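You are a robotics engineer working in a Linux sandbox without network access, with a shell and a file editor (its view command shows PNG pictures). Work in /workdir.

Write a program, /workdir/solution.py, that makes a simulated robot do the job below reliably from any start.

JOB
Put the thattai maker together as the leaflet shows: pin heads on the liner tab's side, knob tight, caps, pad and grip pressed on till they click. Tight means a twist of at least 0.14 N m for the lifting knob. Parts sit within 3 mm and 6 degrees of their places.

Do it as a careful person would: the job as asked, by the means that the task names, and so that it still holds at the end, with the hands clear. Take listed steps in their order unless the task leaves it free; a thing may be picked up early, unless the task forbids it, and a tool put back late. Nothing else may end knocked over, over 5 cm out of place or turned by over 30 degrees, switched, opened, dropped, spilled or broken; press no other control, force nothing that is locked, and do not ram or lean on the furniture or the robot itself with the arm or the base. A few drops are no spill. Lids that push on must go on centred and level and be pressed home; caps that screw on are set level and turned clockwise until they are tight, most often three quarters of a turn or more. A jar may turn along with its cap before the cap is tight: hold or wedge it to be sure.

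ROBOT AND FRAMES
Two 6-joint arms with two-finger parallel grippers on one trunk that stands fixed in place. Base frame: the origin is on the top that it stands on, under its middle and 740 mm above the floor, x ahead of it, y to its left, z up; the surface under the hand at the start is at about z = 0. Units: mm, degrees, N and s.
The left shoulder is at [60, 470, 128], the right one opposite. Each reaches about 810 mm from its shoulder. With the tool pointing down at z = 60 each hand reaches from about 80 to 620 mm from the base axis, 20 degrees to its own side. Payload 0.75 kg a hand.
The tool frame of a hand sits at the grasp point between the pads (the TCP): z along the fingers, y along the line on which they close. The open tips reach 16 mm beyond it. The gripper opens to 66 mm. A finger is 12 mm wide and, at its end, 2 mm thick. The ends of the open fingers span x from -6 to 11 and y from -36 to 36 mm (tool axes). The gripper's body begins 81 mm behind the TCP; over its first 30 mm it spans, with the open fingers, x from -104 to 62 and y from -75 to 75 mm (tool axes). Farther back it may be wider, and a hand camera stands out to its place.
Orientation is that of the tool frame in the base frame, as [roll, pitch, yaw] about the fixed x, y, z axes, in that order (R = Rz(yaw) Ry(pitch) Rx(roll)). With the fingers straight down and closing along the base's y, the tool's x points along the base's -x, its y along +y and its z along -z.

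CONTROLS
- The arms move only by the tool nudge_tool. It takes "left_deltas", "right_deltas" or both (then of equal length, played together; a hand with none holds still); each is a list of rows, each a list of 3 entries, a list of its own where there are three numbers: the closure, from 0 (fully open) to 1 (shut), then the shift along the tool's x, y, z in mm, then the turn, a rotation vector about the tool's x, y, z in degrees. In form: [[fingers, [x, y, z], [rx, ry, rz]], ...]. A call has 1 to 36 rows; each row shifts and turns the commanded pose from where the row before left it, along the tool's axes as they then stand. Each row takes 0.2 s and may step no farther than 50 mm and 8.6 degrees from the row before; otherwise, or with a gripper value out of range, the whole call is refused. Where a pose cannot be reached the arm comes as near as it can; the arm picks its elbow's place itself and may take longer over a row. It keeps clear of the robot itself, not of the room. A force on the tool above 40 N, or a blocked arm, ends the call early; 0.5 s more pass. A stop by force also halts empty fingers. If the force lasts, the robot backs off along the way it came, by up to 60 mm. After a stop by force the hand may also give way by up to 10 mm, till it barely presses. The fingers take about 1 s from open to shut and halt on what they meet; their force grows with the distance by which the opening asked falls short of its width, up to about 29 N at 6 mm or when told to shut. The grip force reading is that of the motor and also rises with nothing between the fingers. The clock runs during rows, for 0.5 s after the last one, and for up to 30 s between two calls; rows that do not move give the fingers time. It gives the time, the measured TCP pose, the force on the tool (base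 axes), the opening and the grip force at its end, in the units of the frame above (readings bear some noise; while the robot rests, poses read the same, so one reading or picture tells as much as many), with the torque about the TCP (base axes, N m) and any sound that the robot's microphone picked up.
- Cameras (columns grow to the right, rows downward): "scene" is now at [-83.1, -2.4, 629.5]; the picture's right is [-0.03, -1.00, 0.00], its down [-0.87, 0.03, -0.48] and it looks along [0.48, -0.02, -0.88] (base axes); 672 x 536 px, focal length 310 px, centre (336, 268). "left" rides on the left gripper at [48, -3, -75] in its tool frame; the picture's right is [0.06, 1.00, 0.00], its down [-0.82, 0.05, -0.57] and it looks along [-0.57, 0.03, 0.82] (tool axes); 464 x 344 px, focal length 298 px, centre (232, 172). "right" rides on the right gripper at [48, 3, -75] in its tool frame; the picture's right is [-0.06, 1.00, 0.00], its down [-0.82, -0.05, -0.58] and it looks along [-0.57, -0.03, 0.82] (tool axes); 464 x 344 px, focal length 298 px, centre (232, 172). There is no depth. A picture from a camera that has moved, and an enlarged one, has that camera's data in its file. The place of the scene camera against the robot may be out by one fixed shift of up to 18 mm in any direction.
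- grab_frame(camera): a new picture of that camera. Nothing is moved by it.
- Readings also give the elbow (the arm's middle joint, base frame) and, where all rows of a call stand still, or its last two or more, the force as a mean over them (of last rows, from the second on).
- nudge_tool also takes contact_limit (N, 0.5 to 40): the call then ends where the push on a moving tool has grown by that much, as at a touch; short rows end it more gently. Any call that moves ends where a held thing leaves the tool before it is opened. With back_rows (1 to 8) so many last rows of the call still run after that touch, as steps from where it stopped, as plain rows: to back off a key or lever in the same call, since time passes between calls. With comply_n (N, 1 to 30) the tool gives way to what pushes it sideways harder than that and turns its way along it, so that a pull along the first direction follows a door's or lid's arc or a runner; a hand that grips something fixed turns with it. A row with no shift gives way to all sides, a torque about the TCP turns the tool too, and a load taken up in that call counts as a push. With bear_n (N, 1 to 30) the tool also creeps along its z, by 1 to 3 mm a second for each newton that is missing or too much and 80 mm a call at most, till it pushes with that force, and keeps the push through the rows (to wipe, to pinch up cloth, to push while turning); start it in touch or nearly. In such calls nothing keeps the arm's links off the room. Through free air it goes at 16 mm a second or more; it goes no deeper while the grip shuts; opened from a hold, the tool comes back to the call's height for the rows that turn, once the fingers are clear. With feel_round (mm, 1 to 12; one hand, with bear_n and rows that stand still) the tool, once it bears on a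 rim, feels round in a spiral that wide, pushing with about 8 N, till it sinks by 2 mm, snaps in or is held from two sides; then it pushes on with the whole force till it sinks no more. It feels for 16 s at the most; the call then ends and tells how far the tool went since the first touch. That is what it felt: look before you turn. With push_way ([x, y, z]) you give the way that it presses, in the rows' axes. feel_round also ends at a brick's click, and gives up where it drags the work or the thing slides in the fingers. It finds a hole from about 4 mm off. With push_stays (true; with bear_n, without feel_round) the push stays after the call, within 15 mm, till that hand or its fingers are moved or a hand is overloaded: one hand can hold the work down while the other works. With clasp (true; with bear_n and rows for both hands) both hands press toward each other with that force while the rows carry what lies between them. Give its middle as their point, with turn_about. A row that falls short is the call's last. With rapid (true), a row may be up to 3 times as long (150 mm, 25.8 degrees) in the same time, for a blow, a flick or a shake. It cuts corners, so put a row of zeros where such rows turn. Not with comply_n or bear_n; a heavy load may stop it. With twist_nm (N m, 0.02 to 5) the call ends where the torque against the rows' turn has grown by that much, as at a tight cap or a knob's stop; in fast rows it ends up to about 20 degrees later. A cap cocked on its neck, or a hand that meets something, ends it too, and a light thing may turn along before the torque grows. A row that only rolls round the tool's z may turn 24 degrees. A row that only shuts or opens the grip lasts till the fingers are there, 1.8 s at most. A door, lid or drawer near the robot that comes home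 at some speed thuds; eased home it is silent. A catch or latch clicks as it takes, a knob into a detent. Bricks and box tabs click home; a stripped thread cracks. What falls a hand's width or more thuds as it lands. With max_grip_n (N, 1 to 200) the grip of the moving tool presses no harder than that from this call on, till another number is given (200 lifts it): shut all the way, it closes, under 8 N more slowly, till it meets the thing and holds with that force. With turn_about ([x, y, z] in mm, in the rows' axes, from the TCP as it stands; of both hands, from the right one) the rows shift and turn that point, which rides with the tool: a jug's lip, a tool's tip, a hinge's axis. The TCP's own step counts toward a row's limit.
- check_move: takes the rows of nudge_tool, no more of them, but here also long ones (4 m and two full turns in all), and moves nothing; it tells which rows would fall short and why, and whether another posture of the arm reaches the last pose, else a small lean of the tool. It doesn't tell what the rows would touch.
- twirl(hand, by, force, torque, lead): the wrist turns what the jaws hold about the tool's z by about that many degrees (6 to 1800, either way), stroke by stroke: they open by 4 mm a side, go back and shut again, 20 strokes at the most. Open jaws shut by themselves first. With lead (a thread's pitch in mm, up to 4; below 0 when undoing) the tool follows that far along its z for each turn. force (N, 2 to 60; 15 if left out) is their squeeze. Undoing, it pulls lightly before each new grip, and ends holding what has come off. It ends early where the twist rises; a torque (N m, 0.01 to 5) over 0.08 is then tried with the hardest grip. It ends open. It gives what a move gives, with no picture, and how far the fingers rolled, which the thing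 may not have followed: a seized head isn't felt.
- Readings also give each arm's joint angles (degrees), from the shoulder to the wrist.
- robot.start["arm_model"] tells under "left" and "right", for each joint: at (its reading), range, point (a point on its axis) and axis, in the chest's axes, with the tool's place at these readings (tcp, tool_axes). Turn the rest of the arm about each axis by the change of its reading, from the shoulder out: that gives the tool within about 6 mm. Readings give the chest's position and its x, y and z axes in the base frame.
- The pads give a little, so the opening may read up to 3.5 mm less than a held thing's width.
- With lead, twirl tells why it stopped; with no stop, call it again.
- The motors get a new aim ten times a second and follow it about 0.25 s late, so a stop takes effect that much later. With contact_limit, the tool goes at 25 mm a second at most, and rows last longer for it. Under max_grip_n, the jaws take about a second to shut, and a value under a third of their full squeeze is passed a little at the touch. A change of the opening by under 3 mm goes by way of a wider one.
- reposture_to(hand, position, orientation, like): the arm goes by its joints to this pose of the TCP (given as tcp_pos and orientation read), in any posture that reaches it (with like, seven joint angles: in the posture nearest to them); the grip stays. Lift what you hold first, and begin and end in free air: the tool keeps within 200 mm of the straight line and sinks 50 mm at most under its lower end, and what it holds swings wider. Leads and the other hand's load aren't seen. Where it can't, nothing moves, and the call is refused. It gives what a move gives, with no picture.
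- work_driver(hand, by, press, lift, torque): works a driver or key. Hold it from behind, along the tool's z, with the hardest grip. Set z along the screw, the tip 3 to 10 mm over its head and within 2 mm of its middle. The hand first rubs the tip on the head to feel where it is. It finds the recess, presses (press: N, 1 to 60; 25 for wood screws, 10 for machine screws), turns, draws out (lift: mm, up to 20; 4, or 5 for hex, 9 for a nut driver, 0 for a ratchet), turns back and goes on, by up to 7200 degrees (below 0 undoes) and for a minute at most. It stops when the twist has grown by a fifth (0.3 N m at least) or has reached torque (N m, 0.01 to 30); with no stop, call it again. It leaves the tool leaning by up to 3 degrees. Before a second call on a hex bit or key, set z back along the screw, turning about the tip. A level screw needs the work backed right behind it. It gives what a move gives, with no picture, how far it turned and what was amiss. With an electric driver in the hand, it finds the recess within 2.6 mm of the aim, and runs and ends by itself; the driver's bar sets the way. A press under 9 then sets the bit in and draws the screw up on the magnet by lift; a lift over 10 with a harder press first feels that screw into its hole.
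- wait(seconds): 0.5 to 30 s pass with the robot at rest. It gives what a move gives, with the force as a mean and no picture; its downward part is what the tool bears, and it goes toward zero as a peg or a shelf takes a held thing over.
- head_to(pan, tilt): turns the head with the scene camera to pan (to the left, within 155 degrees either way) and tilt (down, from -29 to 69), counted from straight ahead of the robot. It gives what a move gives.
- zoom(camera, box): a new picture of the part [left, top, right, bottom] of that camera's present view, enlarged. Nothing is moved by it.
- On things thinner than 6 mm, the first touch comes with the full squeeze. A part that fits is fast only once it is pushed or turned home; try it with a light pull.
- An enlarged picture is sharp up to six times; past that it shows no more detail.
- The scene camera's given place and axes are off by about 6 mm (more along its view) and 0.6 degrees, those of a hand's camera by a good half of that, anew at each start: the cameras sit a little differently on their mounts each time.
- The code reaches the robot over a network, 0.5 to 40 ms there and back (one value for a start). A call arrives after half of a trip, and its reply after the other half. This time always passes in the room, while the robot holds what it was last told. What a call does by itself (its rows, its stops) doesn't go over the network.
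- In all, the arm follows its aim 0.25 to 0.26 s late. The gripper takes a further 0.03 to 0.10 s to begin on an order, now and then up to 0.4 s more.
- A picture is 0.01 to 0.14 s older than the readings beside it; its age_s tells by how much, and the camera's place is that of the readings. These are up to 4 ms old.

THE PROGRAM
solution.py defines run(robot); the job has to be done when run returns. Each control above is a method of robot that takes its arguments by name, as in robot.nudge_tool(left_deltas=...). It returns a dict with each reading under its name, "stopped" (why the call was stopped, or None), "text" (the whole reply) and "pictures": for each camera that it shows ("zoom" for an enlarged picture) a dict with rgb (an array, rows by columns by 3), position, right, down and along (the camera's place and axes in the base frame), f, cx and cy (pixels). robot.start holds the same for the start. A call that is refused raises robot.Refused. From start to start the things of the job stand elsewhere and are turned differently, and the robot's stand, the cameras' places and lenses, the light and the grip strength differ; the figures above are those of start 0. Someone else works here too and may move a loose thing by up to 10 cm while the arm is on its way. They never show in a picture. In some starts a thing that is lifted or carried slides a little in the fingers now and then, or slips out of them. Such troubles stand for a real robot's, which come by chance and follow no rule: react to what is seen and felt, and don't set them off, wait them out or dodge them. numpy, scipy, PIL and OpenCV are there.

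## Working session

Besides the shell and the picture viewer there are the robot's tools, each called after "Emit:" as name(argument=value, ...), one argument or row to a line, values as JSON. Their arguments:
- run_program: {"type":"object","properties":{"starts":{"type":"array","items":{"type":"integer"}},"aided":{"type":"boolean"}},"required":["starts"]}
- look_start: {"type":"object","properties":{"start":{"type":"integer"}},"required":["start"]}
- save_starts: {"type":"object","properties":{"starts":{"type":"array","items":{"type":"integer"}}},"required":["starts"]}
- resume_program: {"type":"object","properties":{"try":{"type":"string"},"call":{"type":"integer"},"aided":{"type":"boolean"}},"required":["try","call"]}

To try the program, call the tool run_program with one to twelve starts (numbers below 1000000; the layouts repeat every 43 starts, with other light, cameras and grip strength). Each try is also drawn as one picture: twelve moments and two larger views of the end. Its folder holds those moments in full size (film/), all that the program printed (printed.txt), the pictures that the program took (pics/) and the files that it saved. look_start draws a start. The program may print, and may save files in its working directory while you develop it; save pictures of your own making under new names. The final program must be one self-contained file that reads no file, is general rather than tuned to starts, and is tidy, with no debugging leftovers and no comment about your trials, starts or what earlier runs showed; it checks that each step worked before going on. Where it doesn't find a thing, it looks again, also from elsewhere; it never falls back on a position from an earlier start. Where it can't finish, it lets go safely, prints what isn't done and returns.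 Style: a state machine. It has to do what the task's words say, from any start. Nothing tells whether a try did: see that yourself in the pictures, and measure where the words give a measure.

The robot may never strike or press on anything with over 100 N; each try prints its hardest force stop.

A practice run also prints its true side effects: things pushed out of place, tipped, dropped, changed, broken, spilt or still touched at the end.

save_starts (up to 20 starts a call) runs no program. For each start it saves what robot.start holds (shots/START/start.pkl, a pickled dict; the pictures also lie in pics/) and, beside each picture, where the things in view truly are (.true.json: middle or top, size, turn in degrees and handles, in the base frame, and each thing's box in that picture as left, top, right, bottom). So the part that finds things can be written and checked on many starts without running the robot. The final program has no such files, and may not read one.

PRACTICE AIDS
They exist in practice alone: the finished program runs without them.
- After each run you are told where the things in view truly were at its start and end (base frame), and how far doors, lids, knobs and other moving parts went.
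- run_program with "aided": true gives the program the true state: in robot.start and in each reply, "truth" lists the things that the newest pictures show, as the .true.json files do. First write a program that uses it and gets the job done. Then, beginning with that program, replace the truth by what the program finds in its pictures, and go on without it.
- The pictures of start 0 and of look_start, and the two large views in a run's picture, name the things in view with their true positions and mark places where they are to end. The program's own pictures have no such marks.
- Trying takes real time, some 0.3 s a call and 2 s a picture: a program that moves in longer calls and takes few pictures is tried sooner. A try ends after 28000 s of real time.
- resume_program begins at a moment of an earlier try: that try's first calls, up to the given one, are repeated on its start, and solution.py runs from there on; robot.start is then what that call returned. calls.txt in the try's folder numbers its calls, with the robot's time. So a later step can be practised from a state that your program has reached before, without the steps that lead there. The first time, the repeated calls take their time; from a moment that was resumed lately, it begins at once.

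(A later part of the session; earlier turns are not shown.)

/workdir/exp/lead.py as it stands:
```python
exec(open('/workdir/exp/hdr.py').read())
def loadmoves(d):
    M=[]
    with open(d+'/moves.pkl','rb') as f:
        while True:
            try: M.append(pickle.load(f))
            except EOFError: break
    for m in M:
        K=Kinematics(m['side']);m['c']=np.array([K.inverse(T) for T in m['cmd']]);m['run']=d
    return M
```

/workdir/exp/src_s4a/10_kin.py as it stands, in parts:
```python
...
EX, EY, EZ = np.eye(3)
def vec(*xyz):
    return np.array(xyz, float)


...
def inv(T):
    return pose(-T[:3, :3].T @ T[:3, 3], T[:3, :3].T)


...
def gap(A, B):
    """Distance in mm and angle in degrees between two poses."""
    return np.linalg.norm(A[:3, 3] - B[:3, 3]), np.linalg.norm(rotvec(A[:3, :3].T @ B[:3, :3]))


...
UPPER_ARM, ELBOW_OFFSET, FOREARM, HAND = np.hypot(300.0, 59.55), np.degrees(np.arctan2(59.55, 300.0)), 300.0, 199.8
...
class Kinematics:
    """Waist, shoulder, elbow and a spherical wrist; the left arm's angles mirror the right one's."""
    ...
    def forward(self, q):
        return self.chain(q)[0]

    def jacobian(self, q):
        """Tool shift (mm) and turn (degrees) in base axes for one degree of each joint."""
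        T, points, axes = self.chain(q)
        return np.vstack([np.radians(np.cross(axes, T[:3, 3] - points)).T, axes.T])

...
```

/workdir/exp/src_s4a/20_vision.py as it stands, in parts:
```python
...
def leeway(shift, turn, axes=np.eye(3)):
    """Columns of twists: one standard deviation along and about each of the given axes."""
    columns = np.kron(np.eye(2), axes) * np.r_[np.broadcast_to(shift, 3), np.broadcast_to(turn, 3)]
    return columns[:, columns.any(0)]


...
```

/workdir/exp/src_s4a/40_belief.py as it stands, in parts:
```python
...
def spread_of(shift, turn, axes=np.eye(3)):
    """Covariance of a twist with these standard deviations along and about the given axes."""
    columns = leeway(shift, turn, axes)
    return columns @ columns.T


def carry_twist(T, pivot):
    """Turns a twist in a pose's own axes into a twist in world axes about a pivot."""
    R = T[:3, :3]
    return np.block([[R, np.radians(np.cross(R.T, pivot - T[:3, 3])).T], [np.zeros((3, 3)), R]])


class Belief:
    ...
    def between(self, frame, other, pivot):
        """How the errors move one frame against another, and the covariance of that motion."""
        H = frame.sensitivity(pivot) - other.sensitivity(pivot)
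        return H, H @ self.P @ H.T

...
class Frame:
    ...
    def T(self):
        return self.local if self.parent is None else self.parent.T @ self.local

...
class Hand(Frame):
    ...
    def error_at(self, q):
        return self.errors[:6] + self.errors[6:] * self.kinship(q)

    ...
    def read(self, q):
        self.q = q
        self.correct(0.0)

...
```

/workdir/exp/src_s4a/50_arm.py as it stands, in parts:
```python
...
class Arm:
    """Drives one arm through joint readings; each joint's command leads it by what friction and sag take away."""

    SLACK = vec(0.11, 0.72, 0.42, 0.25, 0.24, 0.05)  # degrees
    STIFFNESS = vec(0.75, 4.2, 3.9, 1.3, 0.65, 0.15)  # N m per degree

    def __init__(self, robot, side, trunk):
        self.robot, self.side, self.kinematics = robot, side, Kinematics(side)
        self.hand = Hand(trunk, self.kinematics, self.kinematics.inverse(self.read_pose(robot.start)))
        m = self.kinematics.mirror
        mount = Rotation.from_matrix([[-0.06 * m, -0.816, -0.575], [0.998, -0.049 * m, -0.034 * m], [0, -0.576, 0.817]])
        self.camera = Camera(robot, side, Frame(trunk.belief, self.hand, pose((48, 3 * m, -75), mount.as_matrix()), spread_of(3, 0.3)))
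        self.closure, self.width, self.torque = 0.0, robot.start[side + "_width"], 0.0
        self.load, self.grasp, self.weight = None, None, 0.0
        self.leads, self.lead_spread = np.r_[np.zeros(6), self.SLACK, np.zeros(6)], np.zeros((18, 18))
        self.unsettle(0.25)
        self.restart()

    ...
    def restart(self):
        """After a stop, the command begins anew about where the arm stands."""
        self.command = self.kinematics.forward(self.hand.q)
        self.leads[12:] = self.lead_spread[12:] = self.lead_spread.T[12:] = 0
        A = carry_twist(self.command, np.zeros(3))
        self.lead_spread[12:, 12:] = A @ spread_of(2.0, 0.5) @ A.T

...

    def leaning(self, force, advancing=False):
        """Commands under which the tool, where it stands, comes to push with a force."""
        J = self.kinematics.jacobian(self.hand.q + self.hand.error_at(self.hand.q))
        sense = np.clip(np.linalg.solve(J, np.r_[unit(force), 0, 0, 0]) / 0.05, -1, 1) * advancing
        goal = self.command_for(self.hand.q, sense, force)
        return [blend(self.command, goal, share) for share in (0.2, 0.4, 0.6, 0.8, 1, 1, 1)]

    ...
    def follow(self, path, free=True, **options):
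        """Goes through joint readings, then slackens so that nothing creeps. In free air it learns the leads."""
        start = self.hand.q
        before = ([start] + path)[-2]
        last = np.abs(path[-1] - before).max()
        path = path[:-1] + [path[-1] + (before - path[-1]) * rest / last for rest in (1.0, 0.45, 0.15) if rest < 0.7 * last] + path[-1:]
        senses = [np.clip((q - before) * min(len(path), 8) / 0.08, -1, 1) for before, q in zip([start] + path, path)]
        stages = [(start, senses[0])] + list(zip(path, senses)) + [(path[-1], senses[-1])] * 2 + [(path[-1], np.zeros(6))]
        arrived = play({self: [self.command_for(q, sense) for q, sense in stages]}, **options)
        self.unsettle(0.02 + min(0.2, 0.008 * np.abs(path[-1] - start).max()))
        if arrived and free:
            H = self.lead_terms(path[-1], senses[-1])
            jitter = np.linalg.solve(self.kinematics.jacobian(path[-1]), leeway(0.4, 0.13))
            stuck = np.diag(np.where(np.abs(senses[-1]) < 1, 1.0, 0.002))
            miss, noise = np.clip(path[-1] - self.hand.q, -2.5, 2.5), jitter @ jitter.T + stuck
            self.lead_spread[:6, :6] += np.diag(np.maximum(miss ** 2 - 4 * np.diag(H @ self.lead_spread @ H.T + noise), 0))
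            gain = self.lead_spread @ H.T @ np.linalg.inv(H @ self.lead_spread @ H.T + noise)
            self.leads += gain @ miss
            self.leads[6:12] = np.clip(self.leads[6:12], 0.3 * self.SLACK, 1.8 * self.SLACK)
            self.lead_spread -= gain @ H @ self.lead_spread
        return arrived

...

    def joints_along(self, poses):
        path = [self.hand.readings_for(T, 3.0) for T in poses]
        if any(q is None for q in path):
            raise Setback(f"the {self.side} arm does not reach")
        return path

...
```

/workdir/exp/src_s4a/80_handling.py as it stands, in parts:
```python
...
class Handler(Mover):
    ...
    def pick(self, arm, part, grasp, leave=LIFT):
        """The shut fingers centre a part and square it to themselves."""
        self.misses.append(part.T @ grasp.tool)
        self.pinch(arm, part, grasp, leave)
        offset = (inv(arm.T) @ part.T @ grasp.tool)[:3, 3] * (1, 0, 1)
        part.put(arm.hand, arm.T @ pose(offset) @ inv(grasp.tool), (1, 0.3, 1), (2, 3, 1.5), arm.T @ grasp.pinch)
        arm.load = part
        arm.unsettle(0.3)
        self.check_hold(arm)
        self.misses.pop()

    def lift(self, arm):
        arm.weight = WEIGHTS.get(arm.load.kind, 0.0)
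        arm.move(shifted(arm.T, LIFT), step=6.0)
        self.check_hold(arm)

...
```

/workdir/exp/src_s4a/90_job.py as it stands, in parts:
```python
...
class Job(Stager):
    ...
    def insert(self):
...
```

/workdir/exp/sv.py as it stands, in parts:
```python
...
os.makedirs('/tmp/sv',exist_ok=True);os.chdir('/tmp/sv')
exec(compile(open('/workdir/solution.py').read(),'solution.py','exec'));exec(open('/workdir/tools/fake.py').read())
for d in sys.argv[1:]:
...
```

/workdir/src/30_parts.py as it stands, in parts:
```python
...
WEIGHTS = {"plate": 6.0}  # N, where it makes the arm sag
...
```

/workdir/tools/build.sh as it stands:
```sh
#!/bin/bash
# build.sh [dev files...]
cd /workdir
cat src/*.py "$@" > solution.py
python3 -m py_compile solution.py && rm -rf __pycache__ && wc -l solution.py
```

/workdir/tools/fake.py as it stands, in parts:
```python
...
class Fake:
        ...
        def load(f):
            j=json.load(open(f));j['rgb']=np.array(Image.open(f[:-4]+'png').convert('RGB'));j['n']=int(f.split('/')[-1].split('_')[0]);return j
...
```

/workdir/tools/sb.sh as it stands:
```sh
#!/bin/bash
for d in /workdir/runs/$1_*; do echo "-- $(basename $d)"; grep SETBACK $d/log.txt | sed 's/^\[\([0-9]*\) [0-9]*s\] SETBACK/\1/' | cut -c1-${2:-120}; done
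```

View /workdir/pics/m.png

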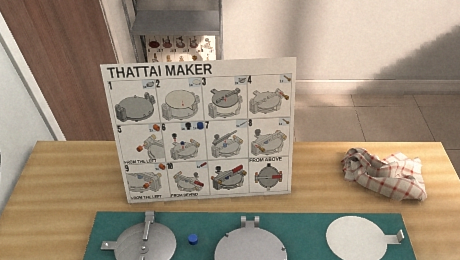

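```bash
cd /workdir && cat > exp/lead2.py <<'EOF'
exec(open('/workdir/exp/lead.py').read())
from scipy.optimize import minimize
A=pickle.load(open('/tmp/A.pkl','rb'));S={}
for m in A:
    if not m['goal'] or not m['ok']: continue
    K=Kinematics(m['side']);path,free=m['goal'];start=m['q0'];before=([start]+path)[-2];last=np.abs(path[-1]-before).max()
    path=path[:-1]+[path[-1]+(before-path[-1])*r/last for r in(1,.45,.15) if r<.7*last]+path[-1:]
    s=np.clip((path[-1]-([start]+path)[-2])*min(len(path),8)/.08,-1,1);q=path[-1];J=K.jacobian(q);T=K.forward(q)
    g=np.degrees(J[2])/1000/Arm.STIFFNESS
    S.setdefault((m['run'],m['side']),[]).append(dict(s=s,q=q,J=J,Ji=np.linalg.inv(J),M=np.linalg.solve(J,carry_twist(np.eye(4),T[:3,3])),A=carry_twist(T,np.zeros(3)),g=g,
      y=m['c'][-3]-m['q']-g*m['weight'],free=free,mv=q-start,d=gap(T,K.forward(start)),now=np.linalg.norm((J@(m['q']-q))[:3]),load=m['load'],short=len(m['goal'][0])<=8,w=m['weight']))
names='slope g0 gsd j_mm j_deg rw_mm rw_deg rwd_mm rwd_deg u0 u1 ucap us stuck infl uload gu'.split()
x0=np.array([1.,3,2,.3,.1,.2,.05,.003,.003,.02,.004,.1,.2,1,1,.1,.1])
def sim(x,out=False):
    p=dict(zip(names,x));E=[];L=[]
    for seq in S.values():
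        l=np.r_[np.zeros(6),Arm.SLACK*(1,.75,1,1,1,1),np.zeros(6),p['g0']];P=np.diag(np.r_[[.25]*6,[.075]*6,[0]*6,p['gsd']]**2);P[12:18,12:18]=seq[0]['A']@spread_of(2,.5)@seq[0]['A'].T;load=None
        for m in seq:
            k=1+p['slope']*np.sin(np.radians(m['q'][1]+11))*np.array([.5,1,.3,0,0,0]);H=np.c_[np.eye(6),np.diag(m['s']*k),m['M'],m['g']]
            u=p['u0']+min(p['ucap'],p['u1']*np.abs(m['mv']).max())+p['uload']*(m['load']!=load);load=m['load']
            P[:12,:12]+=np.diag(np.repeat([u,p['us']*u],6)**2);P[18,18]+=p['gu']**2
            P[12:18,12:18]+=m['A']@np.diag(np.repeat([p['rw_mm']+p['rwd_mm']*m['d'][0],p['rw_deg']+p['rwd_deg']*m['d'][1]],3)**2)@m['A'].T
            if m['free']:
                e=m['y']-H@l;N=m['Ji']@np.diag(np.repeat([p['j_mm'],p['j_deg']],3)**2)@m['Ji'].T+np.diag(np.where(np.abs(m['s'])<1,p['stuck'],.002))
                E.append((np.linalg.norm((m['J']@(e*(np.abs(m['s'])==1)))[:3]),m['now'],m['short'],(np.abs(m['s'][:3])==1).all()))
                P[:6,:6]+=p['infl']*np.diag(np.maximum(e**2-4*np.diag(H@P@H.T+N),0))
                G=P@H.T@np.linalg.inv(H@P@H.T+N);l=l+G@e;l[6:12]=np.clip(l[6:12],.3*Arm.SLACK,1.8*Arm.SLACK);P=P-G@H@P
        L.append(l)
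    E=np.array(E);E=E[E[:,3]>0]
    if out:
        for k in(1,0): print(np.percentile(E[E[:,2]==k,1],[50,80,95]),'->',np.percentile(E[E[:,2]==k,0],[50,80,95]))
        print(np.mean(L,0)[[*range(12),18]],np.std(L,0)[[*range(12),18]])
    return np.sqrt((E[:,0]**2*(1+2*E[:,2])).mean())
sim(x0,True);r=minimize(lambda z:sim(x0*np.exp(z))+.003*z@z,np.zeros(len(x0)),method='L-BFGS-B',options=dict(maxfun=700,eps=1e-3));x=x0*np.exp(r.x);sim(x,True);print({n:round(float(v),4) for n,v in zip(names,x)})
EOF
timeout 550 python3 exp/lead2.py
```

```text
[1.85 4.06 8.11] -> [1.62 2.87 5.46]
[2.93 4.69 6.41] -> [2.15 3.4  4.83]
[ 0.07 -0.61 -0.12 -0.01  0.06  0.09  0.13  0.46  0.34  0.21  0.21  0.06  2.65] [0.25 0.29 0.13 0.1  0.25 0.12 0.03 0.04 0.06 0.05 0.05 0.02 0.63]
[1.85 4.06 8.11] -> [1.65 2.6  4.5 ]
[2.93 4.69 6.41] -> [1.9 2.7 3.8]
[ 0.05 -0.44  0.08  0.03  0.05  0.12  0.13  0.47  0.37  0.23  0.23  0.06  2.97] [0.15 0.27 0.09 0.06 0.13 0.07 0.01 0.03 0.04 0.02 0.01 0.01 0.2 ]
{'slope': 1.0686, 'g0': 2.9904, 'gsd': 1.0594, 'j_mm': 3.1722, 'j_deg': 1.3222, 'rw_mm': 0.2557, 'rw_deg': 0.1457, 'rwd_mm': 0.0016, 'rwd_deg': 0.0011, 'u0': 0.0146, 'u1': 0.0045, 'ucap': 0.0448, 'us': 0.0625, 'stuck': 0.7449, 'infl': 0.9978, 'uload': 0.1993, 'gu': 0.1056}
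```

```bash
cd /workdir && python3 - <<'EOF'
s=open('/workdir/exp/lead2.py').read();s=s[:s.index("names=")]+'''
names='slope g0 j_deg rw_mm rw_deg u0 u1 thr uload s0 s1 s2 s3 s4 prior sag'.split()
x0=np.array([1.,3,.5,.1,.06,.006,.002,20,.08,.13,.47,.37,.23,.23,.2,.4])
def sim(x,out=False):
    p=dict(zip(names,x));E=[];R=[];SL=np.r_[x[9:14],.06]
    for seq in S.values():
        l=np.zeros(12);l[1]=-p['sag'];P=np.diag(np.r_[[p['prior']]*6,[0]*6]**2);P[6:,6:]=seq[0]['A']@spread_of(2,.5)@seq[0]['A'].T;load=0
        for m in seq:
            k=1+p['slope']*np.sin(np.radians(m['q'][1]+11))*np.array([.5,1,.3,0,0,0]);H=np.c_[np.eye(6),m['M']]
            u=p['u0']+p['u1']*min(10,np.abs(m['mv']).max())+p['uload']*(m['w']!=load);load=m['w']
            P[:6,:6]+=np.eye(6)*u**2;P[6:,6:]+=m['A']@np.diag(np.repeat([p['rw_mm'],p['rw_deg']],3)**2)@m['A'].T
            if m['free']:
                e=m['y']-H@l-m['g']*p['g0']-SL*k*m['s'];N=m['Ji']@np.diag(np.repeat([1.2,p['j_deg']],3)**2)@m['Ji'].T+np.diag(np.where(np.abs(m['s'])<1,1,.002))
                E.append((np.linalg.norm((m['J']@(e*(np.abs(m['s'])==1)))[:3]),m['now'],m['short'],(np.abs(m['s'][:3])==1).all()));R.append(np.r_[e[:3]*m['s'][:3],np.abs(m['mv'][:3])])
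                P[:6,:6]+=np.diag(np.maximum(e**2-p['thr']*np.diag(H@P@H.T+N),0))
                G=P@H.T@np.linalg.inv(H@P@H.T+N);l=l+G@e;P=P-G@H@P
    E=np.array(E);R=np.array(R)[E[:,3]>0];E=E[E[:,3]>0]
    if out:
        for k in(1,0): print(np.percentile(E[E[:,2]==k,0],[50,80,95]))
        for j in(1,2): print(j,[(lo,float(R[(R[:,3+j]>lo)&(R[:,3+j]<hi),j].mean().round(2)),float(R[(R[:,3+j]>lo)&(R[:,3+j]<hi),j].std().round(2))) for lo,hi in((0,.2),(.2,.5),(.5,1),(1,3),(3,10),(10,99))])
    return np.sqrt((E[:,0]**2*(1+2*E[:,2])).mean())
r=minimize(lambda z:sim(x0*np.exp(z))+.003*z@z,np.zeros(len(x0)),method='L-BFGS-B',options=dict(maxfun=600,eps=1e-3));x=x0*np.exp(r.x);sim(x,True);print({n:round(float(v),3) for n,v in zip(names,x)})
'''
open('/workdir/exp/lead3.py','w').write(s)
EOF
timeout 550 python3 exp/lead3.py
```

```text
[1.61 2.43 4.77]
[1.71 2.53 3.45]
1 [(0, -0.14, 0.18), (0.2, -0.03, 0.26), (0.5, -0.03, 0.29), (1, 0.05, 0.24), (3, 0.05, 0.23), (10, -0.13, 0.25)]
2 [(0, -0.03, 0.15), (0.2, -0.09, 0.22), (0.5, -0.02, 0.18), (1, -0.07, 0.23), (3, -0.0, 0.26), (10, -0.07, 0.27)]
{'slope': 1.173, 'g0': 2.262, 'j_deg': 0.671, 'rw_mm': 0.217, 'rw_deg': 0.07, 'u0': 0.007, 'u1': 0.004, 'thr': 19.996, 'uload': 0.046, 's0': 0.124, 's1': 0.465, 's2': 0.366, 's3': 0.108, 's4': 0.181, 'prior': 0.118, 'sag': 0.241}
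```

```bash
cd /workdir && cat > /tmp/e7.py <<'EOF'
import sys,re; sys.path.insert(0,'/workdir/tools'); from ed import *
sub(ARM,'''    SLACK = vec(0.11, 0.72, 0.42, 0.25, 0.24, 0.05)  # degrees
    STIFFNESS = vec(0.75, 4.2, 3.9, 1.3, 0.65, 0.15)  # N m per degree
''','''    SLACK, SLACK_GROWTH = vec(0.12, 0.46, 0.37, 0.15, 0.19, 0.06), vec(0.07, 0.55, 0.13, 0, 0, 0)  # degrees; more as the arm stretches
    STIFFNESS = vec(0.75, 4.2, 3.9, 1.3, 0.65, 0.15)  # N m per degree
    DROOP = 2.3  # N of its own weight that the arm does not make up for
''')
between(ARM,'        self.leads, self.lead_spread = np.r_','        self.restart()','''        self.leads, self.lead_spread = np.r_[0, -0.25, np.zeros(10)], np.eye(12) * 0.13 ** 2
''')
between(ARM,'        self.leads[12:] =','    def leaning','''        self.leads[6:] = self.lead_spread[6:] = self.lead_spread.T[6:] = 0
        self.unsettle(0.0, 2.5, 0.6)

    def unsettle(self, sag, shift=0.0, turn=0.0):
        """The joints' sag, and the robot's own idea of the commanded pose, may have changed by about this much."""
        A = carry_twist(self.command, np.zeros(3))
        self.lead_spread[:6, :6] += np.eye(6) * sag ** 2
        self.lead_spread[6:, 6:] += A @ spread_of(shift, turn) @ A.T

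    def lead_terms(self, q):
        """How sag and a mismatch of the commanded pose add up to each joint's lead."""
        mismatch = np.linalg.solve(self.kinematics.jacobian(q), carry_twist(np.eye(4), self.kinematics.forward(q)[:3, 3]))
        return np.hstack([np.eye(6), mismatch])

    def learn(self, q, sense):
        """Corrects the leads by how far the readings are from those that were aimed at."""
        H, miss = self.lead_terms(q), np.clip(q - self.hand.q, -2.5, 2.5)
        jitter = np.linalg.solve(self.kinematics.jacobian(q), leeway(1.2, 0.6))
        noise = jitter @ jitter.T + np.diag(np.where(np.abs(sense) < 1, 1.0, 0.002))
        gain = self.lead_spread @ H.T @ np.linalg.inv(H @ self.lead_spread @ H.T + noise)
        self.leads += gain @ miss
        self.lead_spread -= gain @ H @ self.lead_spread

    def command_for(self, q, sense, force=0.0):
        """The command that gives these readings while the tool bears its load and pushes with a force."""
        force = force + EZ * (self.weight + self.DROOP)
        bend = np.degrees(self.kinematics.jacobian(q + self.hand.error_at(q))[:3]).T @ force / 1000 / self.STIFFNESS
        slack = self.SLACK + self.SLACK_GROWTH * np.sin(np.radians(q[1] + ELBOW_OFFSET))
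        return self.kinematics.forward(q + bend + slack * sense + self.lead_terms(q) @ self.leads)

''')
between(ARM,'        self.unsettle(0.02 + min','    def joints_along','''        self.unsettle(0.007 + 0.004 * min(10, np.abs(path[-1] - start).max()), 0.22, 0.07)
        if arrived and free:
            self.learn(path[-1], senses[-1])
        return arrived

''')
s=open(HAN).read().replace('        arm.unsettle(0.3)\n','');s=s.replace('''        arm.weight = WEIGHTS.get(arm.load.kind, 0.0)
''','''        arm.weight = WEIGHTS.get(arm.load.kind, 0.0)
        arm.unsettle(0.01 * arm.weight)
''');open(HAN,'w').write(s)
EOF
python3 /tmp/e7.py; grep -n "SLACK\|leads" exp/dry.py | cut -c1-160; tools/build.sh dev/log.py dev/job.py;  timeout 300 python3 exp/dry.py 33 2>&1 | tail -2
```

```text
27:F=Fake();Arm.SLACK=Arm.SLACK*1e-3
2140 solution.py
33 1011s cpu19 slid0 laid0 knob: the knob is not home|OK
```

```bash
cd /workdir && sed -i 's/Arm.SLACK=Arm.SLACK\*1e-3/Arm.SLACK=Arm.SLACK_GROWTH=Arm.SLACK*1e-3;Arm.DROOP=0/' exp/dry.py
```

```text
(no output)
```

Emit:
run_program(
  starts=[129,132,134,135,137,140,141,142,143,146,147,162],
)

```text
start 129: the program ran to its end; ended at 1309 s after 683 calls; force stops 0; side effects: none; picture: runs/027_start129/film.png
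truly, at the start (base frame, mm): hinged base middle [289.0, -20.0, 47.0], turned 67.0 degrees; liner disc middle [346.0, -276.0, 24.0], turned -94.0 degrees; top plate middle [390.0, 267.0, 23.0], turned -94.0 degrees; lever arm middle [217.0, -245.0, 32.0], turned 176.0 degrees; hinge pin middle [151.0, -190.0, 32.0], turned 87.0 degrees; hinge pin middle [144.0, -300.0, 32.0], turned 87.0 degrees; pressure pad middle [242.0, 341.0, 19.0], turned 180.0 degrees; lifting knob middle [260.0, 252.0, 26.0], turned -64.0 degrees; hand grip middle [177.0, 236.0, 34.0], turned -94.0 degrees; pin cap middle [214.0, 116.0, 32.0], turned -93.0 degrees; pin cap middle [160.0, 120.0, 32.0], turned -93.0 degrees; checked cloth middle [599.0, -399.0, 16.0], its own corners [[633.0, -364.0, 1.0], [575.0, -300.0, 3.0], [542.0, -469.0, 7.0], [697.0, -483.0, 1.0]], 29% lying open; teal parts board middle [282.0, -7.0, 16.0], turned -94.0 degrees
truly, at the end (base frame, mm): hinged base middle [267.0, -10.0, 47.0], turned -86.0 degrees; liner disc middle [269.0, -26.0, 44.0], turned -86.0 degrees; top plate middle [282.0, 9.0, 45.0], turned -88.0 degrees; lever arm middle [257.0, -9.0, 69.0], turned -85.0 degrees; hinge pin middle [176.0, -17.0, 69.0], turned -18.0 degrees; hinge pin middle [358.0, -6.0, 43.0], turned -176.0 degrees; pressure pad middle [253.0, -8.0, 55.0], turned -76.0 degrees; lifting knob middle [265.0, 80.0, 55.0], turned 156.0 degrees; hand grip middle [329.0, -3.0, 69.0], turned 94.0 degrees; pin cap middle [174.0, 15.0, 69.0], turned 4.0 degrees; pin cap middle [356.0, 26.0, 43.0], turned -176.0 degrees; checked cloth middle [599.0, -399.0, 16.0], its own corners [[633.0, -364.0, 1.0], [575.0, -300.0, 3.0], [542.0, -469.0, 7.0], [697.0, -483.0, 1.0]], 29%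 lying open
The thattai maker is put together.

start 132: the program ran to its end; ended at 1470 s after 820 calls; force stops 0; side effects: none; picture: runs/027_start132/film.png
truly, at the start (base frame, mm): hinged base middle [193.0, -67.0, 47.0], turned -84.0 degrees; liner disc middle [326.0, -303.0, 24.0], turned -175.0 degrees; top plate middle [325.0, 235.0, 23.0], turned -90.0 degrees; lever arm middle [205.0, -261.0, 32.0], turned 180.0 degrees; hinge pin middle [135.0, -211.0, 32.0], turned 90.0 degrees; hinge pin middle [135.0, -321.0, 32.0], turned 90.0 degrees; pressure pad middle [182.0, 58.0, 19.0], turned 45.0 degrees; lifting knob middle [60.0, 203.0, 14.0], turned 177.0 degrees; hand grip middle [135.0, 216.0, 34.0], turned -90.0 degrees; pin cap middle [180.0, 99.0, 32.0], turned -90.0 degrees; pin cap middle [125.0, 99.0, 32.0], turned -90.0 degrees; thattai maker leaflet middle [543.0, -62.0, 133.0], turned -88.0 degrees; teal parts board middle [255.0, -20.0, 16.0], turned -90.0 degrees; checked cloth middle [549.0, -399.0, 16.0], its own corners [[583.0, -364.0, 1.0], [525.0, -300.0, 3.0], [492.0, -469.0, 7.0], [647.0, -483.0, 1.0]], 29% lying open
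truly, at the end (base frame, mm): hinged base middle [245.0, 0.0, 47.0], turned -90.0 degrees; liner disc middle [247.0, -16.0, 44.0], turned -89.0 degrees; top plate middle [261.0, 17.0, 45.0], turned -91.0 degrees; lever arm middle [235.0, 0.0, 69.0], turned -91.0 degrees; hinge pin middle [154.0, -1.0, 69.0], turned -180.0 degrees; hinge pin middle [336.0, -1.0, 43.0], turned -90.0 degrees; pressure pad middle [231.0, 2.0, 55.0], turned -120.0 degrees; lifting knob middle [248.0, 90.0, 55.0], turned 143.0 degrees; hand grip middle [308.0, -1.0, 69.0], turned 88.0 degrees; pin cap middle [154.0, 31.0, 69.0], turned 3.0 degrees; pin cap middle [336.0, 31.0, 43.0], turned 180.0 degrees; checked cloth middle [549.0, -399.0, 16.0], its own corners [[583.0, -364.0, 1.0], [525.0, -300.0, 3.0], [492.0, -469.0, 7.0], [647.0, -483.0, 1.0]], 29% lying open
knob: the knob is not where it was
The thattai maker is put together.

start 134: the program ran to its end; ended at 1356 s after 719 calls; force stops 0; side effects: none; picture: runs/027_start134/film.png
truly, at the start (base frame, mm): hinged base middle [347.0, -35.0, 47.0], turned 99.0 degrees; liner disc middle [401.0, -317.0, 24.0], turned 179.0 degrees; top plate middle [380.0, 270.0, 23.0], turned -119.0 degrees; lever arm middle [278.0, -240.0, 32.0], turned 176.0 degrees; hinge pin middle [211.0, -186.0, 32.0], turned 86.0 degrees; hinge pin middle [204.0, -295.0, 32.0], turned 86.0 degrees; pressure pad middle [196.0, 89.0, 19.0], turned 16.0 degrees; lifting knob middle [183.0, 187.0, 14.0], turned -47.0 degrees; hand grip middle [239.0, 240.0, 34.0], turned -94.0 degrees; pin cap middle [277.0, 121.0, 32.0], turned -94.0 degrees; pin cap middle [222.0, 124.0, 32.0], turned -94.0 degrees; teal parts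 board middle [344.0, -3.0, 16.0], turned -94.0 degrees; thattai maker leaflet middle [672.0, 69.0, 133.0], turned -91.0 degrees
truly, at the end (base frame, mm): hinged base middle [283.0, -15.0, 47.0], turned -88.0 degrees; liner disc middle [285.0, -31.0, 44.0], turned -88.0 degrees; top plate middle [297.0, 2.0, 45.0], turned -89.0 degrees; lever arm middle [273.0, -17.0, 69.0], turned -89.0 degrees; hinge pin middle [192.0, -20.0, 69.0], turned -26.0 degrees; hinge pin middle [374.0, -14.0, 43.0], turned -56.0 degrees; pressure pad middle [268.0, -14.0, 55.0], turned -42.0 degrees; lifting knob middle [281.0, 74.0, 55.0], turned 2.0 degrees; hand grip middle [345.0, -15.0, 69.0], turned 90.0 degrees; pin cap middle [190.0, 12.0, 69.0], turned 2.0 degrees; pin cap middle [372.0, 18.0, 43.0], turned -1.0 degrees; checked cloth middle [649.0, -349.0, 16.0], its own corners [[683.0, -314.0, 1.0], [625.0, -250.0, 3.0], [592.0, -419.0, 7.0], [747.0, -433.0, 1.0]], 29% lying open
The thattai maker is put together.

start 135: the program ran to its end; ended at 1382 s after 735 calls; force stops 0; side effects: none; picture: runs/027_start135/film.png
truly, at the start (base frame, mm): hinged base middle [292.0, -103.0, 47.0], turned 94.0 degrees; liner disc middle [390.0, -316.0, 24.0], turned -90.0 degrees; top plate middle [376.0, 204.0, 23.0], turned -90.0 degrees; lever arm middle [260.0, -293.0, 32.0], turned -180.0 degrees; hinge pin middle [190.0, -243.0, 32.0], turned 90.0 degrees; hinge pin middle [190.0, -353.0, 32.0], turned 90.0 degrees; pressure pad middle [111.0, 274.0, 7.0], turned 12.0 degrees; lifting knob middle [111.0, 193.0, 14.0], turned -91.0 degrees; hand grip middle [187.0, 184.0, 34.0], turned -90.0 degrees; pin cap middle [233.0, 67.0, 32.0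], turned -90.0 degrees; pin cap middle [178.0, 67.0, 32.0], turned -90.0 degrees; teal parts board middle [308.0, -52.0, 16.0], turned -90.0 degrees; thattai maker leaflet middle [610.0, -57.0, 133.0], turned -92.0 degrees
truly, at the end (base frame, mm): hinged base middle [312.0, -39.0, 47.0], turned -82.0 degrees; liner disc middle [316.0, -54.0, 44.0], turned -82.0 degrees; top plate middle [325.0, -21.0, 45.0], turned -83.0 degrees; lever arm middle [303.0, -41.0, 69.0], turned -83.0 degrees; hinge pin middle [222.0, -53.0, 69.0], turned -172.0 degrees; hinge pin middle [403.0, -28.0, 43.0], turned -172.0 degrees; pressure pad middle [298.0, -40.0, 55.0], turned 173.0 degrees; lifting knob middle [302.0, 49.0, 55.0], turned 173.0 degrees; hand grip middle [374.0, -32.0, 69.0], turned 96.0 degrees; pin cap middle [218.0, -21.0, 69.0], turned 8.0 degrees; pin cap middle [398.0, 3.0, 43.0], turned -172.0 degrees; checked cloth middle [599.0, -399.0, 16.0], its own corners [[633.0, -364.0, 1.0], [575.0, -300.0, 3.0], [542.0, -469.0, 7.0], [697.0, -483.0, 1.0]], 29% lying open
liner: the right hand does not hold the liner
The thattai maker is put together.

start 137: the program ran to its end; ended at 1314 s after 684 calls; force stops 0; side effects: none; picture: runs/027_start137/film.png
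truly, at the start (base frame, mm): hinged base middle [309.0, 42.0, 47.0], turned 15.0 degrees; liner disc middle [317.0, -259.0, 24.0], turned -89.0 degrees; top plate middle [296.0, 262.0, 23.0], turned -89.0 degrees; lever arm middle [187.0, -237.0, 32.0], turned -179.0 degrees; hinge pin middle [116.0, -189.0, 32.0], turned 91.0 degrees; hinge pin middle [118.0, -299.0, 32.0], turned 91.0 degrees; pressure pad middle [148.0, 280.0, 19.0], turned 145.0 degrees; lifting knob middle [192.0, 374.0, 26.0], turned -94.0 degrees; hand grip middle [107.0, 238.0, 34.0], turned -89.0 degrees; pin cap middle [154.0, 122.0, 32.0], turned -89.0 degrees; pin cap middle [99.0, 121.0, 32.0], turned -89.0 degrees; checked cloth middle [549.0, -349.0, 16.0], its own corners [[583.0, -314.0, 1.0], [525.0, -250.0, 3.0], [492.0, -419.0, 7.0], [647.0, -433.0, 1.0]], 29% lying open
truly, at the end (base frame, mm): hinged base middle [247.0, -8.0, 47.0], turned -87.0 degrees; liner disc middle [250.0, -23.0, 44.0], turned -87.0 degrees; top plate middle [262.0, 10.0, 45.0], turned -89.0 degrees; lever arm middle [237.0, -8.0, 69.0], turned -88.0 degrees; hinge pin middle [156.0, -14.0, 69.0], turned -177.0 degrees; hinge pin middle [338.0, -6.0, 43.0], turned -87.0 degrees; pressure pad middle [233.0, -6.0, 55.0], turned -158.0 degrees; lifting knob middle [246.0, 82.0, 55.0], turned -130.0 degrees; hand grip middle [309.0, -5.0, 69.0], turned 91.0 degrees; pin cap middle [155.0, 18.0, 69.0], turned -177.0 degrees; pin cap middle [337.0, 26.0, 43.0], turned -178.0 degrees; checked cloth middle [549.0, -349.0, 16.0], its own corners [[583.0, -314.0, 1.0], [525.0, -250.0, 3.0], [492.0, -419.0, 7.0], [647.0, -433.0, 1.0]], 29% lying open
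The thattai maker is put together.

start 140: the program ran to its end; ended at 1328 s after 689 calls; force stops 0; side effects: none; picture: runs/027_start140/film.png
truly, at the start (base frame, mm): hinged base middle [354.0, 2.0, 47.0], turned -88.0 degrees; liner disc middle [407.0, -355.0, 24.0], turned -93.0 degrees; top plate middle [360.0, 289.0, 23.0], turned 113.0 degrees; lever arm middle [295.0, -241.0, 32.0], turned -178.0 degrees; hinge pin middle [223.0, -194.0, 32.0], turned 92.0 degrees; hinge pin middle [227.0, -304.0, 32.0], turned 92.0 degrees; pressure pad middle [346.0, 126.0, 19.0], turned -50.0 degrees; lifting knob middle [230.0, 439.0, 14.0], turned 135.0 degrees; hand grip middle [206.0, 233.0, 34.0], turned -88.0 degrees; pin cap middle [256.0, 117.0, 32.0], turned -88.0 degrees; pin cap middle [201.0, 115.0, 32.0], turned -88.0 degrees; teal parts board middle [335.0, 1.0, 16.0], turned -88.0 degrees; thattai maker leaflet middle [641.0, -13.0, 133.0], turned -94.0 degrees
truly, at the end (base frame, mm): hinged base middle [282.0, 7.0, 47.0], turned -87.0 degrees; liner disc middle [285.0, -8.0, 44.0], turned -87.0 degrees; top plate middle [297.0, 24.0, 45.0], turned -89.0 degrees; lever arm middle [272.0, 6.0, 69.0], turned -88.0 degrees; hinge pin middle [373.0, 9.0, 43.0], turned -102.0 degrees; hinge pin middle [191.0, 1.0, 69.0], turned 3.0 degrees; pressure pad middle [268.0, 8.0, 55.0], turned 131.0 degrees; lifting knob middle [281.0, 97.0, 55.0], turned 88.0 degrees; hand grip middle [344.0, 8.0, 69.0], turned 91.0 degrees; pin cap middle [190.0, 33.0, 69.0], turned 3.0 degrees; pin cap middle [371.0, 41.0, 43.0], turned -177.0 degrees; checked cloth middle [649.0, -349.0, 16.0], its own corners [[683.0, -314.0,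 1.0], [625.0, -250.0, 3.0], [592.0, -419.0, 7.0], [747.0, -433.0, 1.0]], 29% lying open
The thattai maker is put together.

start 141: the program ran to its end; ended at 613 s after 290 calls; force stops 0; side effects: none; picture: runs/027_start141/film.png
truly, at the start (base frame, mm): hinged base middle [304.0, 0.0, 47.0], turned 7.0 degrees; liner disc middle [346.0, -232.0, 24.0], turned -83.0 degrees; top plate middle [332.0, 304.0, 23.0], turned -177.0 degrees; lever arm middle [207.0, -272.0, 32.0], turned -179.0 degrees; hinge pin middle [136.0, -223.0, 32.0], turned 91.0 degrees; hinge pin middle [138.0, -333.0, 32.0], turned 91.0 degrees; pressure pad middle [166.0, 294.0, 19.0], turned 20.0 degrees; lifting knob middle [199.0, 360.0, 14.0], turned -114.0 degrees; hand grip middle [129.0, 204.0, 34.0], turned -89.0 degrees; pin cap middle [176.0, 88.0, 32.0], turned -89.0 degrees; pin cap middle [121.0, 87.0, 32.0], turned -89.0 degrees; checked cloth middle [549.0, -399.0, 16.0], its own corners [[583.0, -364.0, 1.0], [525.0, -300.0, 3.0], [492.0, -469.0, 7.0], [647.0, -483.0, 1.0]], 29% lying open
truly, at the end (base frame, mm): hinged base middle [251.0, -13.0, 47.0], turned -86.0 degrees; liner disc middle [253.0, -29.0, 44.0], turned -86.0 degrees; top plate middle [265.0, 3.0, 45.0], turned -86.0 degrees; lever arm middle [207.0, -272.0, 32.0], turned -179.0 degrees; hinge pin middle [342.0, -9.0, 43.0], turned -174.0 degrees; hinge pin middle [138.0, -333.0, 32.0], turned 172.0 degrees; pressure pad middle [166.0, 294.0, 19.0], turned 20.0 degrees; lifting knob middle [199.0, 360.0, 14.0], turned -114.0 degrees; hand grip middle [129.0, 204.0, 34.0], turned -102.0 degrees; pin cap middle [176.0, 88.0, 32.0], turned -96.0 degrees; pin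 cap middle [340.0, 23.0, 43.0], turned -175.0 degrees; checked cloth middle [549.0, -399.0, 16.0], its own corners [[583.0, -364.0, 1.0], [525.0, -300.0, 3.0], [492.0, -469.0, 7.0], [647.0, -483.0, 1.0]], 29% lying open
knob: the left arm was stopped on its way
knob: the left arm was stopped on its way
knob: the left arm was stopped on its way
knob: the left arm was stopped on its way
knob: the left arm was stopped on its way
knob: the left arm was stopped on its way
knob: the left arm was stopped on its way
knob: the left arm was stopped on its way
Not done: knob, pad, lever, high pin, high cap, grip

start 142: the program ran to its end; ended at 1886 s after 983 calls; force stops 0; side effects: none; picture: runs/027_start142/film.png
truly, at the start (base frame, mm): hinged base middle [313.0, -35.0, 47.0], turned -89.0 degrees; liner disc middle [377.0, -299.0, 24.0], turned -89.0 degrees; top plate middle [310.0, 206.0, 23.0], turned 95.0 degrees; lever arm middle [247.0, -276.0, 32.0], turned -179.0 degrees; hinge pin middle [176.0, -227.0, 32.0], turned 90.0 degrees; hinge pin middle [178.0, -337.0, 32.0], turned 90.0 degrees; pressure pad middle [223.0, 416.0, 7.0], turned -115.0 degrees; lifting knob middle [257.0, 340.0, 26.0], turned 150.0 degrees; hand grip middle [172.0, 200.0, 34.0], turned -89.0 degrees; pin cap middle [218.0, 83.0, 32.0], turned -89.0 degrees; pin cap middle [163.0, 83.0, 32.0], turned -89.0 degrees; teal parts board middle [294.0, -35.0, 16.0], turned -89.0 degrees; thattai maker leaflet middle [605.0, -68.0, 133.0], turned -95.0 degrees
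truly, at the end (base frame, mm): hinged base middle [323.0, -126.0, 47.0], turned -31.0 degrees; liner disc middle [338.0, -132.0, 44.0], turned -31.0 degrees; top plate middle [317.0, -103.0, 45.0], turned -32.0 degrees; lever arm middle [322.0, -137.0, 69.0], turned -34.0 degrees; hinge pin middle [279.0, -205.0, 69.0], turned 43.0 degrees; pressure pad middle [314.0, -137.0, 55.0], turned 6.0 degrees; lifting knob middle [248.0, -77.0, 55.0], turned 67.0 degrees; hand grip middle [172.0, 199.0, 34.0], turned -89.0 degrees; pin cap middle [309.0, 145.0, 21.0], turned -90.0 degrees; pin cap middle [344.0, -32.0, 43.0], turned 59.0 degrees; checked cloth middle [599.0, -399.0, 16.0], its own corners [[633.0, -364.0, 1.0], [575.0, -300.0, 3.0], [542.0, -469.0, 7.0], [697.0, -483.0, 1.0]], 29% lying open
high cap: the cap does not click
high cap: the cap does not click
high cap: the cap does not click
high cap: the cap does not click
high cap: the cap does not click
high cap: the cap does not click
high cap: the cap does not click
high cap: the cap does not click
Not done: high cap, grip

start 143: the program ran to its end; ended at 1591 s after 835 calls; force stops 0; side effects: none; picture: runs/027_start143/film.png
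truly, at the start (base frame, mm): hinged base middle [251.0, -38.0, 47.0], turned -74.0 degrees; liner disc middle [385.0, -285.0, 24.0], turned -90.0 degrees; top plate middle [301.0, 316.0, 23.0], turned 2.0 degrees; lever arm middle [255.0, -261.0, 32.0], turned 180.0 degrees; hinge pin middle [185.0, -211.0, 32.0], turned 90.0 degrees; hinge pin middle [185.0, -321.0, 32.0], turned 90.0 degrees; pressure pad middle [113.0, 180.0, 7.0], turned -24.0 degrees; lifting knob middle [270.0, 120.0, 26.0], turned 176.0 degrees; hand grip middle [185.0, 216.0, 34.0], turned -90.0 degrees; pin cap middle [230.0, 99.0, 32.0], turned -90.0 degrees; pin cap middle [175.0, 99.0, 32.0], turned -90.0 degrees; teal parts board middle [305.0, -20.0, 16.0], turned -90.0 degrees; thattai maker leaflet middle [606.0, 70.0, 133.0], turned -92.0 degrees
truly, at the end (base frame, mm): hinged base middle [292.0, -7.0, 47.0], turned -81.0 degrees; liner disc middle [386.0, -358.0, 24.0], turned 0.0 degrees; top plate middle [305.0, 12.0, 44.0], turned -82.0 degrees; lever arm middle [283.0, -13.0, 68.0], turned -85.0 degrees; hinge pin middle [382.0, 5.0, 43.0], turned 11.0 degrees; hinge pin middle [202.0, -23.0, 70.0], turned -93.0 degrees; pressure pad middle [278.0, -7.0, 54.0], turned -24.0 degrees; lifting knob middle [280.0, 82.0, 54.0], turned 84.0 degrees; hand grip middle [354.0, -6.0, 66.0], turned -46.0 degrees; pin cap middle [198.0, 9.0, 70.0], turned 6.0 degrees; pin cap middle [377.0, 36.0, 43.0], turned -172.0 degrees; checked cloth middle [599.0, -399.0, 16.0], its own corners [[633.0, -364.0, 1.0], [575.0, -300.0, 3.0], [542.0, -469.0, 7.0], [697.0, -483.0, 1.0]], 29% lying open
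knob: the knob is not where it was
high cap: there is no clear way for the left arm
liner: the liner has left its place
liner: the liner is not home
liner: there is no clear way for the right arm
liner: there is no clear way for the right arm
liner: there is no clear way for the right arm
liner: there is no clear way for the right arm
liner: there is no clear way for the right arm
Not done: liner

start 146: the program ran to its end; ended at 1333 s after 705 calls; force stops 0; side effects: none; picture: runs/027_start146/film.png
truly, at the start (base frame, mm): hinged base middle [329.0, -28.0, 47.0], turned -91.0 degrees; liner disc middle [386.0, -294.0, 24.0], turned -91.0 degrees; top plate middle [351.0, 232.0, 23.0], turned 105.0 degrees; lever arm middle [257.0, -268.0, 32.0], turned 179.0 degrees; hinge pin middle [187.0, -217.0, 32.0], turned 89.0 degrees; hinge pin middle [186.0, -327.0, 32.0], turned 89.0 degrees; pressure pad middle [109.0, 150.0, 7.0], turned 150.0 degrees; lifting knob middle [284.0, 400.0, 14.0], turned 33.0 degrees; hand grip middle [193.0, 210.0, 34.0], turned -91.0 degrees; pin cap middle [236.0, 92.0, 32.0], turned -91.0 degrees; pin cap middle [181.0, 93.0, 32.0], turned -91.0 degrees; teal parts board middle [310.0, -28.0, 16.0], turned -91.0 degrees; thattai maker leaflet middle [595.0, -70.0, 133.0], turned -89.0 degrees
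truly, at the end (base frame, mm): hinged base middle [297.0, -11.0, 47.0], turned -89.0 degrees; liner disc middle [299.0, -27.0, 44.0], turned -88.0 degrees; top plate middle [313.0, 7.0, 45.0], turned -90.0 degrees; lever arm middle [287.0, -11.0, 69.0], turned -89.0 degrees; hinge pin middle [206.0, -15.0, 69.0], turned -170.0 degrees; hinge pin middle [388.0, -11.0, 43.0], turned -94.0 degrees; pressure pad middle [283.0, -9.0, 55.0], turned -119.0 degrees; lifting knob middle [299.0, 79.0, 55.0], turned 58.0 degrees; hand grip middle [360.0, -10.0, 69.0], turned 90.0 degrees; pin cap middle [205.0, 17.0, 69.0], turned 2.0 degrees; pin cap middle [388.0, 21.0, 43.0], turned 1.0 degrees; checked cloth middle [599.0, -399.0, 16.0], its own corners [[633.0, -364.0, 1.0], [575.0, -300.0, 3.0], [542.0, -469.0, 7.0], [697.0, -483.0, 1.0]], 29% lying open
The thattai maker is put together.

start 147: the program ran to its end; ended at 1351 s after 724 calls; force stops 0; side effects: none; picture: runs/027_start147/film.png
truly, at the start (base frame, mm): hinged base middle [364.0, -39.0, 47.0], turned 1.0 degrees; liner disc middle [362.0, -280.0, 24.0], turned -104.0 degrees; top plate middle [368.0, 228.0, 23.0], turned 172.0 degrees; lever arm middle [250.0, -264.0, 32.0], turned -180.0 degrees; hinge pin middle [180.0, -214.0, 32.0], turned 91.0 degrees; hinge pin middle [180.0, -324.0, 32.0], turned 91.0 degrees; pressure pad middle [150.0, 2.0, 19.0], turned -149.0 degrees; lifting knob middle [162.0, 49.0, 26.0], turned -38.0 degrees; hand grip middle [177.0, 213.0, 34.0], turned -90.0 degrees; pin cap middle [223.0, 96.0, 32.0], turned -90.0 degrees; pin cap middle [168.0, 96.0, 32.0], turned -90.0 degrees; teal parts board middle [298.0, -23.0, 16.0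], turned -90.0 degrees; thattai maker leaflet middle [603.0, -12.0, 133.0], turned -94.0 degrees; checked cloth middle [599.0, -399.0, 16.0], its own corners [[633.0, -364.0, 1.0], [575.0, -300.0, 3.0], [542.0, -469.0, 7.0], [697.0, -483.0, 1.0]], 29% lying open
truly, at the end (base frame, mm): hinged base middle [290.0, 10.0, 47.0], turned -83.0 degrees; liner disc middle [293.0, -5.0, 44.0], turned -83.0 degrees; top plate middle [304.0, 29.0, 45.0], turned -84.0 degrees; lever arm middle [280.0, 8.0, 69.0], turned -83.0 degrees; hinge pin middle [200.0, -3.0, 69.0], turned -165.0 degrees; hinge pin middle [381.0, 19.0, 43.0], turned -89.0 degrees; pressure pad middle [276.0, 10.0, 55.0], turned -105.0 degrees; lifting knob middle [282.0, 99.0, 55.0], turned 109.0 degrees; hand grip middle [352.0, 17.0, 69.0], turned -65.0 degrees; pin cap middle [196.0, 29.0, 69.0], turned 6.0 degrees; pin cap middle [377.0, 51.0, 43.0], turned -173.0 degrees; checked cloth middle [599.0, -399.0, 16.0], its own corners [[633.0, -364.0, 1.0], [575.0, -300.0, 3.0], [542.0, -469.0, 7.0], [697.0, -483.0, 1.0]], 29% lying open
The thattai maker is put together.

start 162: the program ran to its end; ended at 1329 s after 699 calls; force stops 0; side effects: none; picture: runs/027_start162/film.png
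truly, at the start (base frame, mm): hinged base middle [285.0, -2.0, 47.0], turned -85.0 degrees; liner disc middle [375.0, -277.0, 24.0], turned 9.0 degrees; top plate middle [387.0, 223.0, 23.0], turned -3.0 degrees; lever arm middle [258.0, -245.0, 32.0], turned -180.0 degrees; hinge pin middle [188.0, -195.0, 32.0], turned 90.0 degrees; hinge pin middle [188.0, -305.0, 32.0], turned 90.0 degrees; pressure pad middle [195.0, 366.0, 19.0], turned -123.0 degrees; lifting knob middle [240.0, 304.0, 26.0], turned -176.0 degrees; hand grip middle [186.0, 232.0, 34.0], turned -90.0 degrees; pin cap middle [231.0, 115.0, 32.0], turned -90.0 degrees; pin cap middle [176.0, 115.0, 32.0], turned -90.0 degrees; checked cloth middle [599.0, -399.0, 16.0], its own corners [[633.0, -364.0, 1.0], [575.0, -300.0, 3.0], [542.0, -469.0, 7.0], [697.0, -483.0, 1.0]], 29% lying open
truly, at the end (base frame, mm): hinged base middle [283.0, 3.0, 47.0], turned -83.0 degrees; liner disc middle [287.0, -13.0, 44.0], turned -83.0 degrees; top plate middle [297.0, 21.0, 45.0], turned -84.0 degrees; lever arm middle [273.0, 3.0, 69.0], turned -82.0 degrees; hinge pin middle [193.0, -10.0, 69.0], turned 2.0 degrees; hinge pin middle [374.0, 12.0, 43.0], turned -81.0 degrees; pressure pad middle [269.0, 3.0, 55.0], turned 57.0 degrees; lifting knob middle [275.0, 92.0, 55.0], turned -133.0 degrees; hand grip middle [345.0, 13.0, 69.0], turned -69.0 degrees; pin cap middle [189.0, 21.0, 69.0], turned 4.0 degrees; pin cap middle [370.0, 43.0, 43.0], turned -173.0 degrees; checked cloth middle [599.0, -399.0, 16.0], its own corners [[633.0, -364.0, 1.0], [575.0, -300.0, 3.0], [542.0, -469.0, 7.0], [697.0, -483.0, 1.0]], 29% lying open
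pad: the left arm was stopped on its way
pad: the left arm was stopped on its way
The thattai maker is put together.
```

```bash
cd /workdir; tools/sb.sh 027
```

```text
-- 027_start129
-- 027_start132
330 knob fetch the knob is not where it was @ pick pinch confirm
-- 027_start134
-- 027_start135
66 liner fetch the right hand does not hold the liner @ lift check_hold
-- 027_start137
-- 027_start140
-- 027_start141
239 knob fetch the left arm was stopped on its way @ pick pinch travel
247 knob fetch the left arm was stopped on its way @ pick pinch travel
256 knob fetch the left arm was stopped on its way @ pick pinch travel
263 knob fetch the left arm was stopped on its way @ pick pinch travel
270 knob fetch the left arm was stopped on its way @ pick pinch travel
276 knob fetch the left arm was stopped on its way @ pick pinch travel
281 knob fetch the left arm was stopped on its way @ pick pinch travel
287 knob fetch the left arm was stopped on its way @ pick pinch travel
-- 027_start142
617 high cap press the cap does not click @ 
662 high cap press the cap does not click @ 
708 high cap press the cap does not click @ 
757 high cap press the cap does not click @ 
805 high cap press the cap does not click @ 
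854 high cap press the cap does not click @ 
904 high cap press the cap does not click @ 
959 high cap press the cap does not click @ 
-- 027_start143
263 knob regrasp the knob is not where it was @ relay lay_down confirm
632 high cap fetch there is no clear way for the left arm @ pick pinch travel
762 liner review the liner has left its place @ 
797 liner verify the liner is not home @ 
808 liner present there is no clear way for the right arm @ travel
812 liner present there is no clear way for the right arm @ travel
815 liner present there is no clear way for the right arm @ travel
818 liner present there is no clear way for the right arm @ travel
821 liner present there is no clear way for the right arm @ travel
-- 027_start146
-- 027_start147
-- 027_start162
389 pad fetch the left arm was stopped on its way @ pick pinch travel
395 pad fetch the left arm was stopped on its way @ pick pinch travel
```

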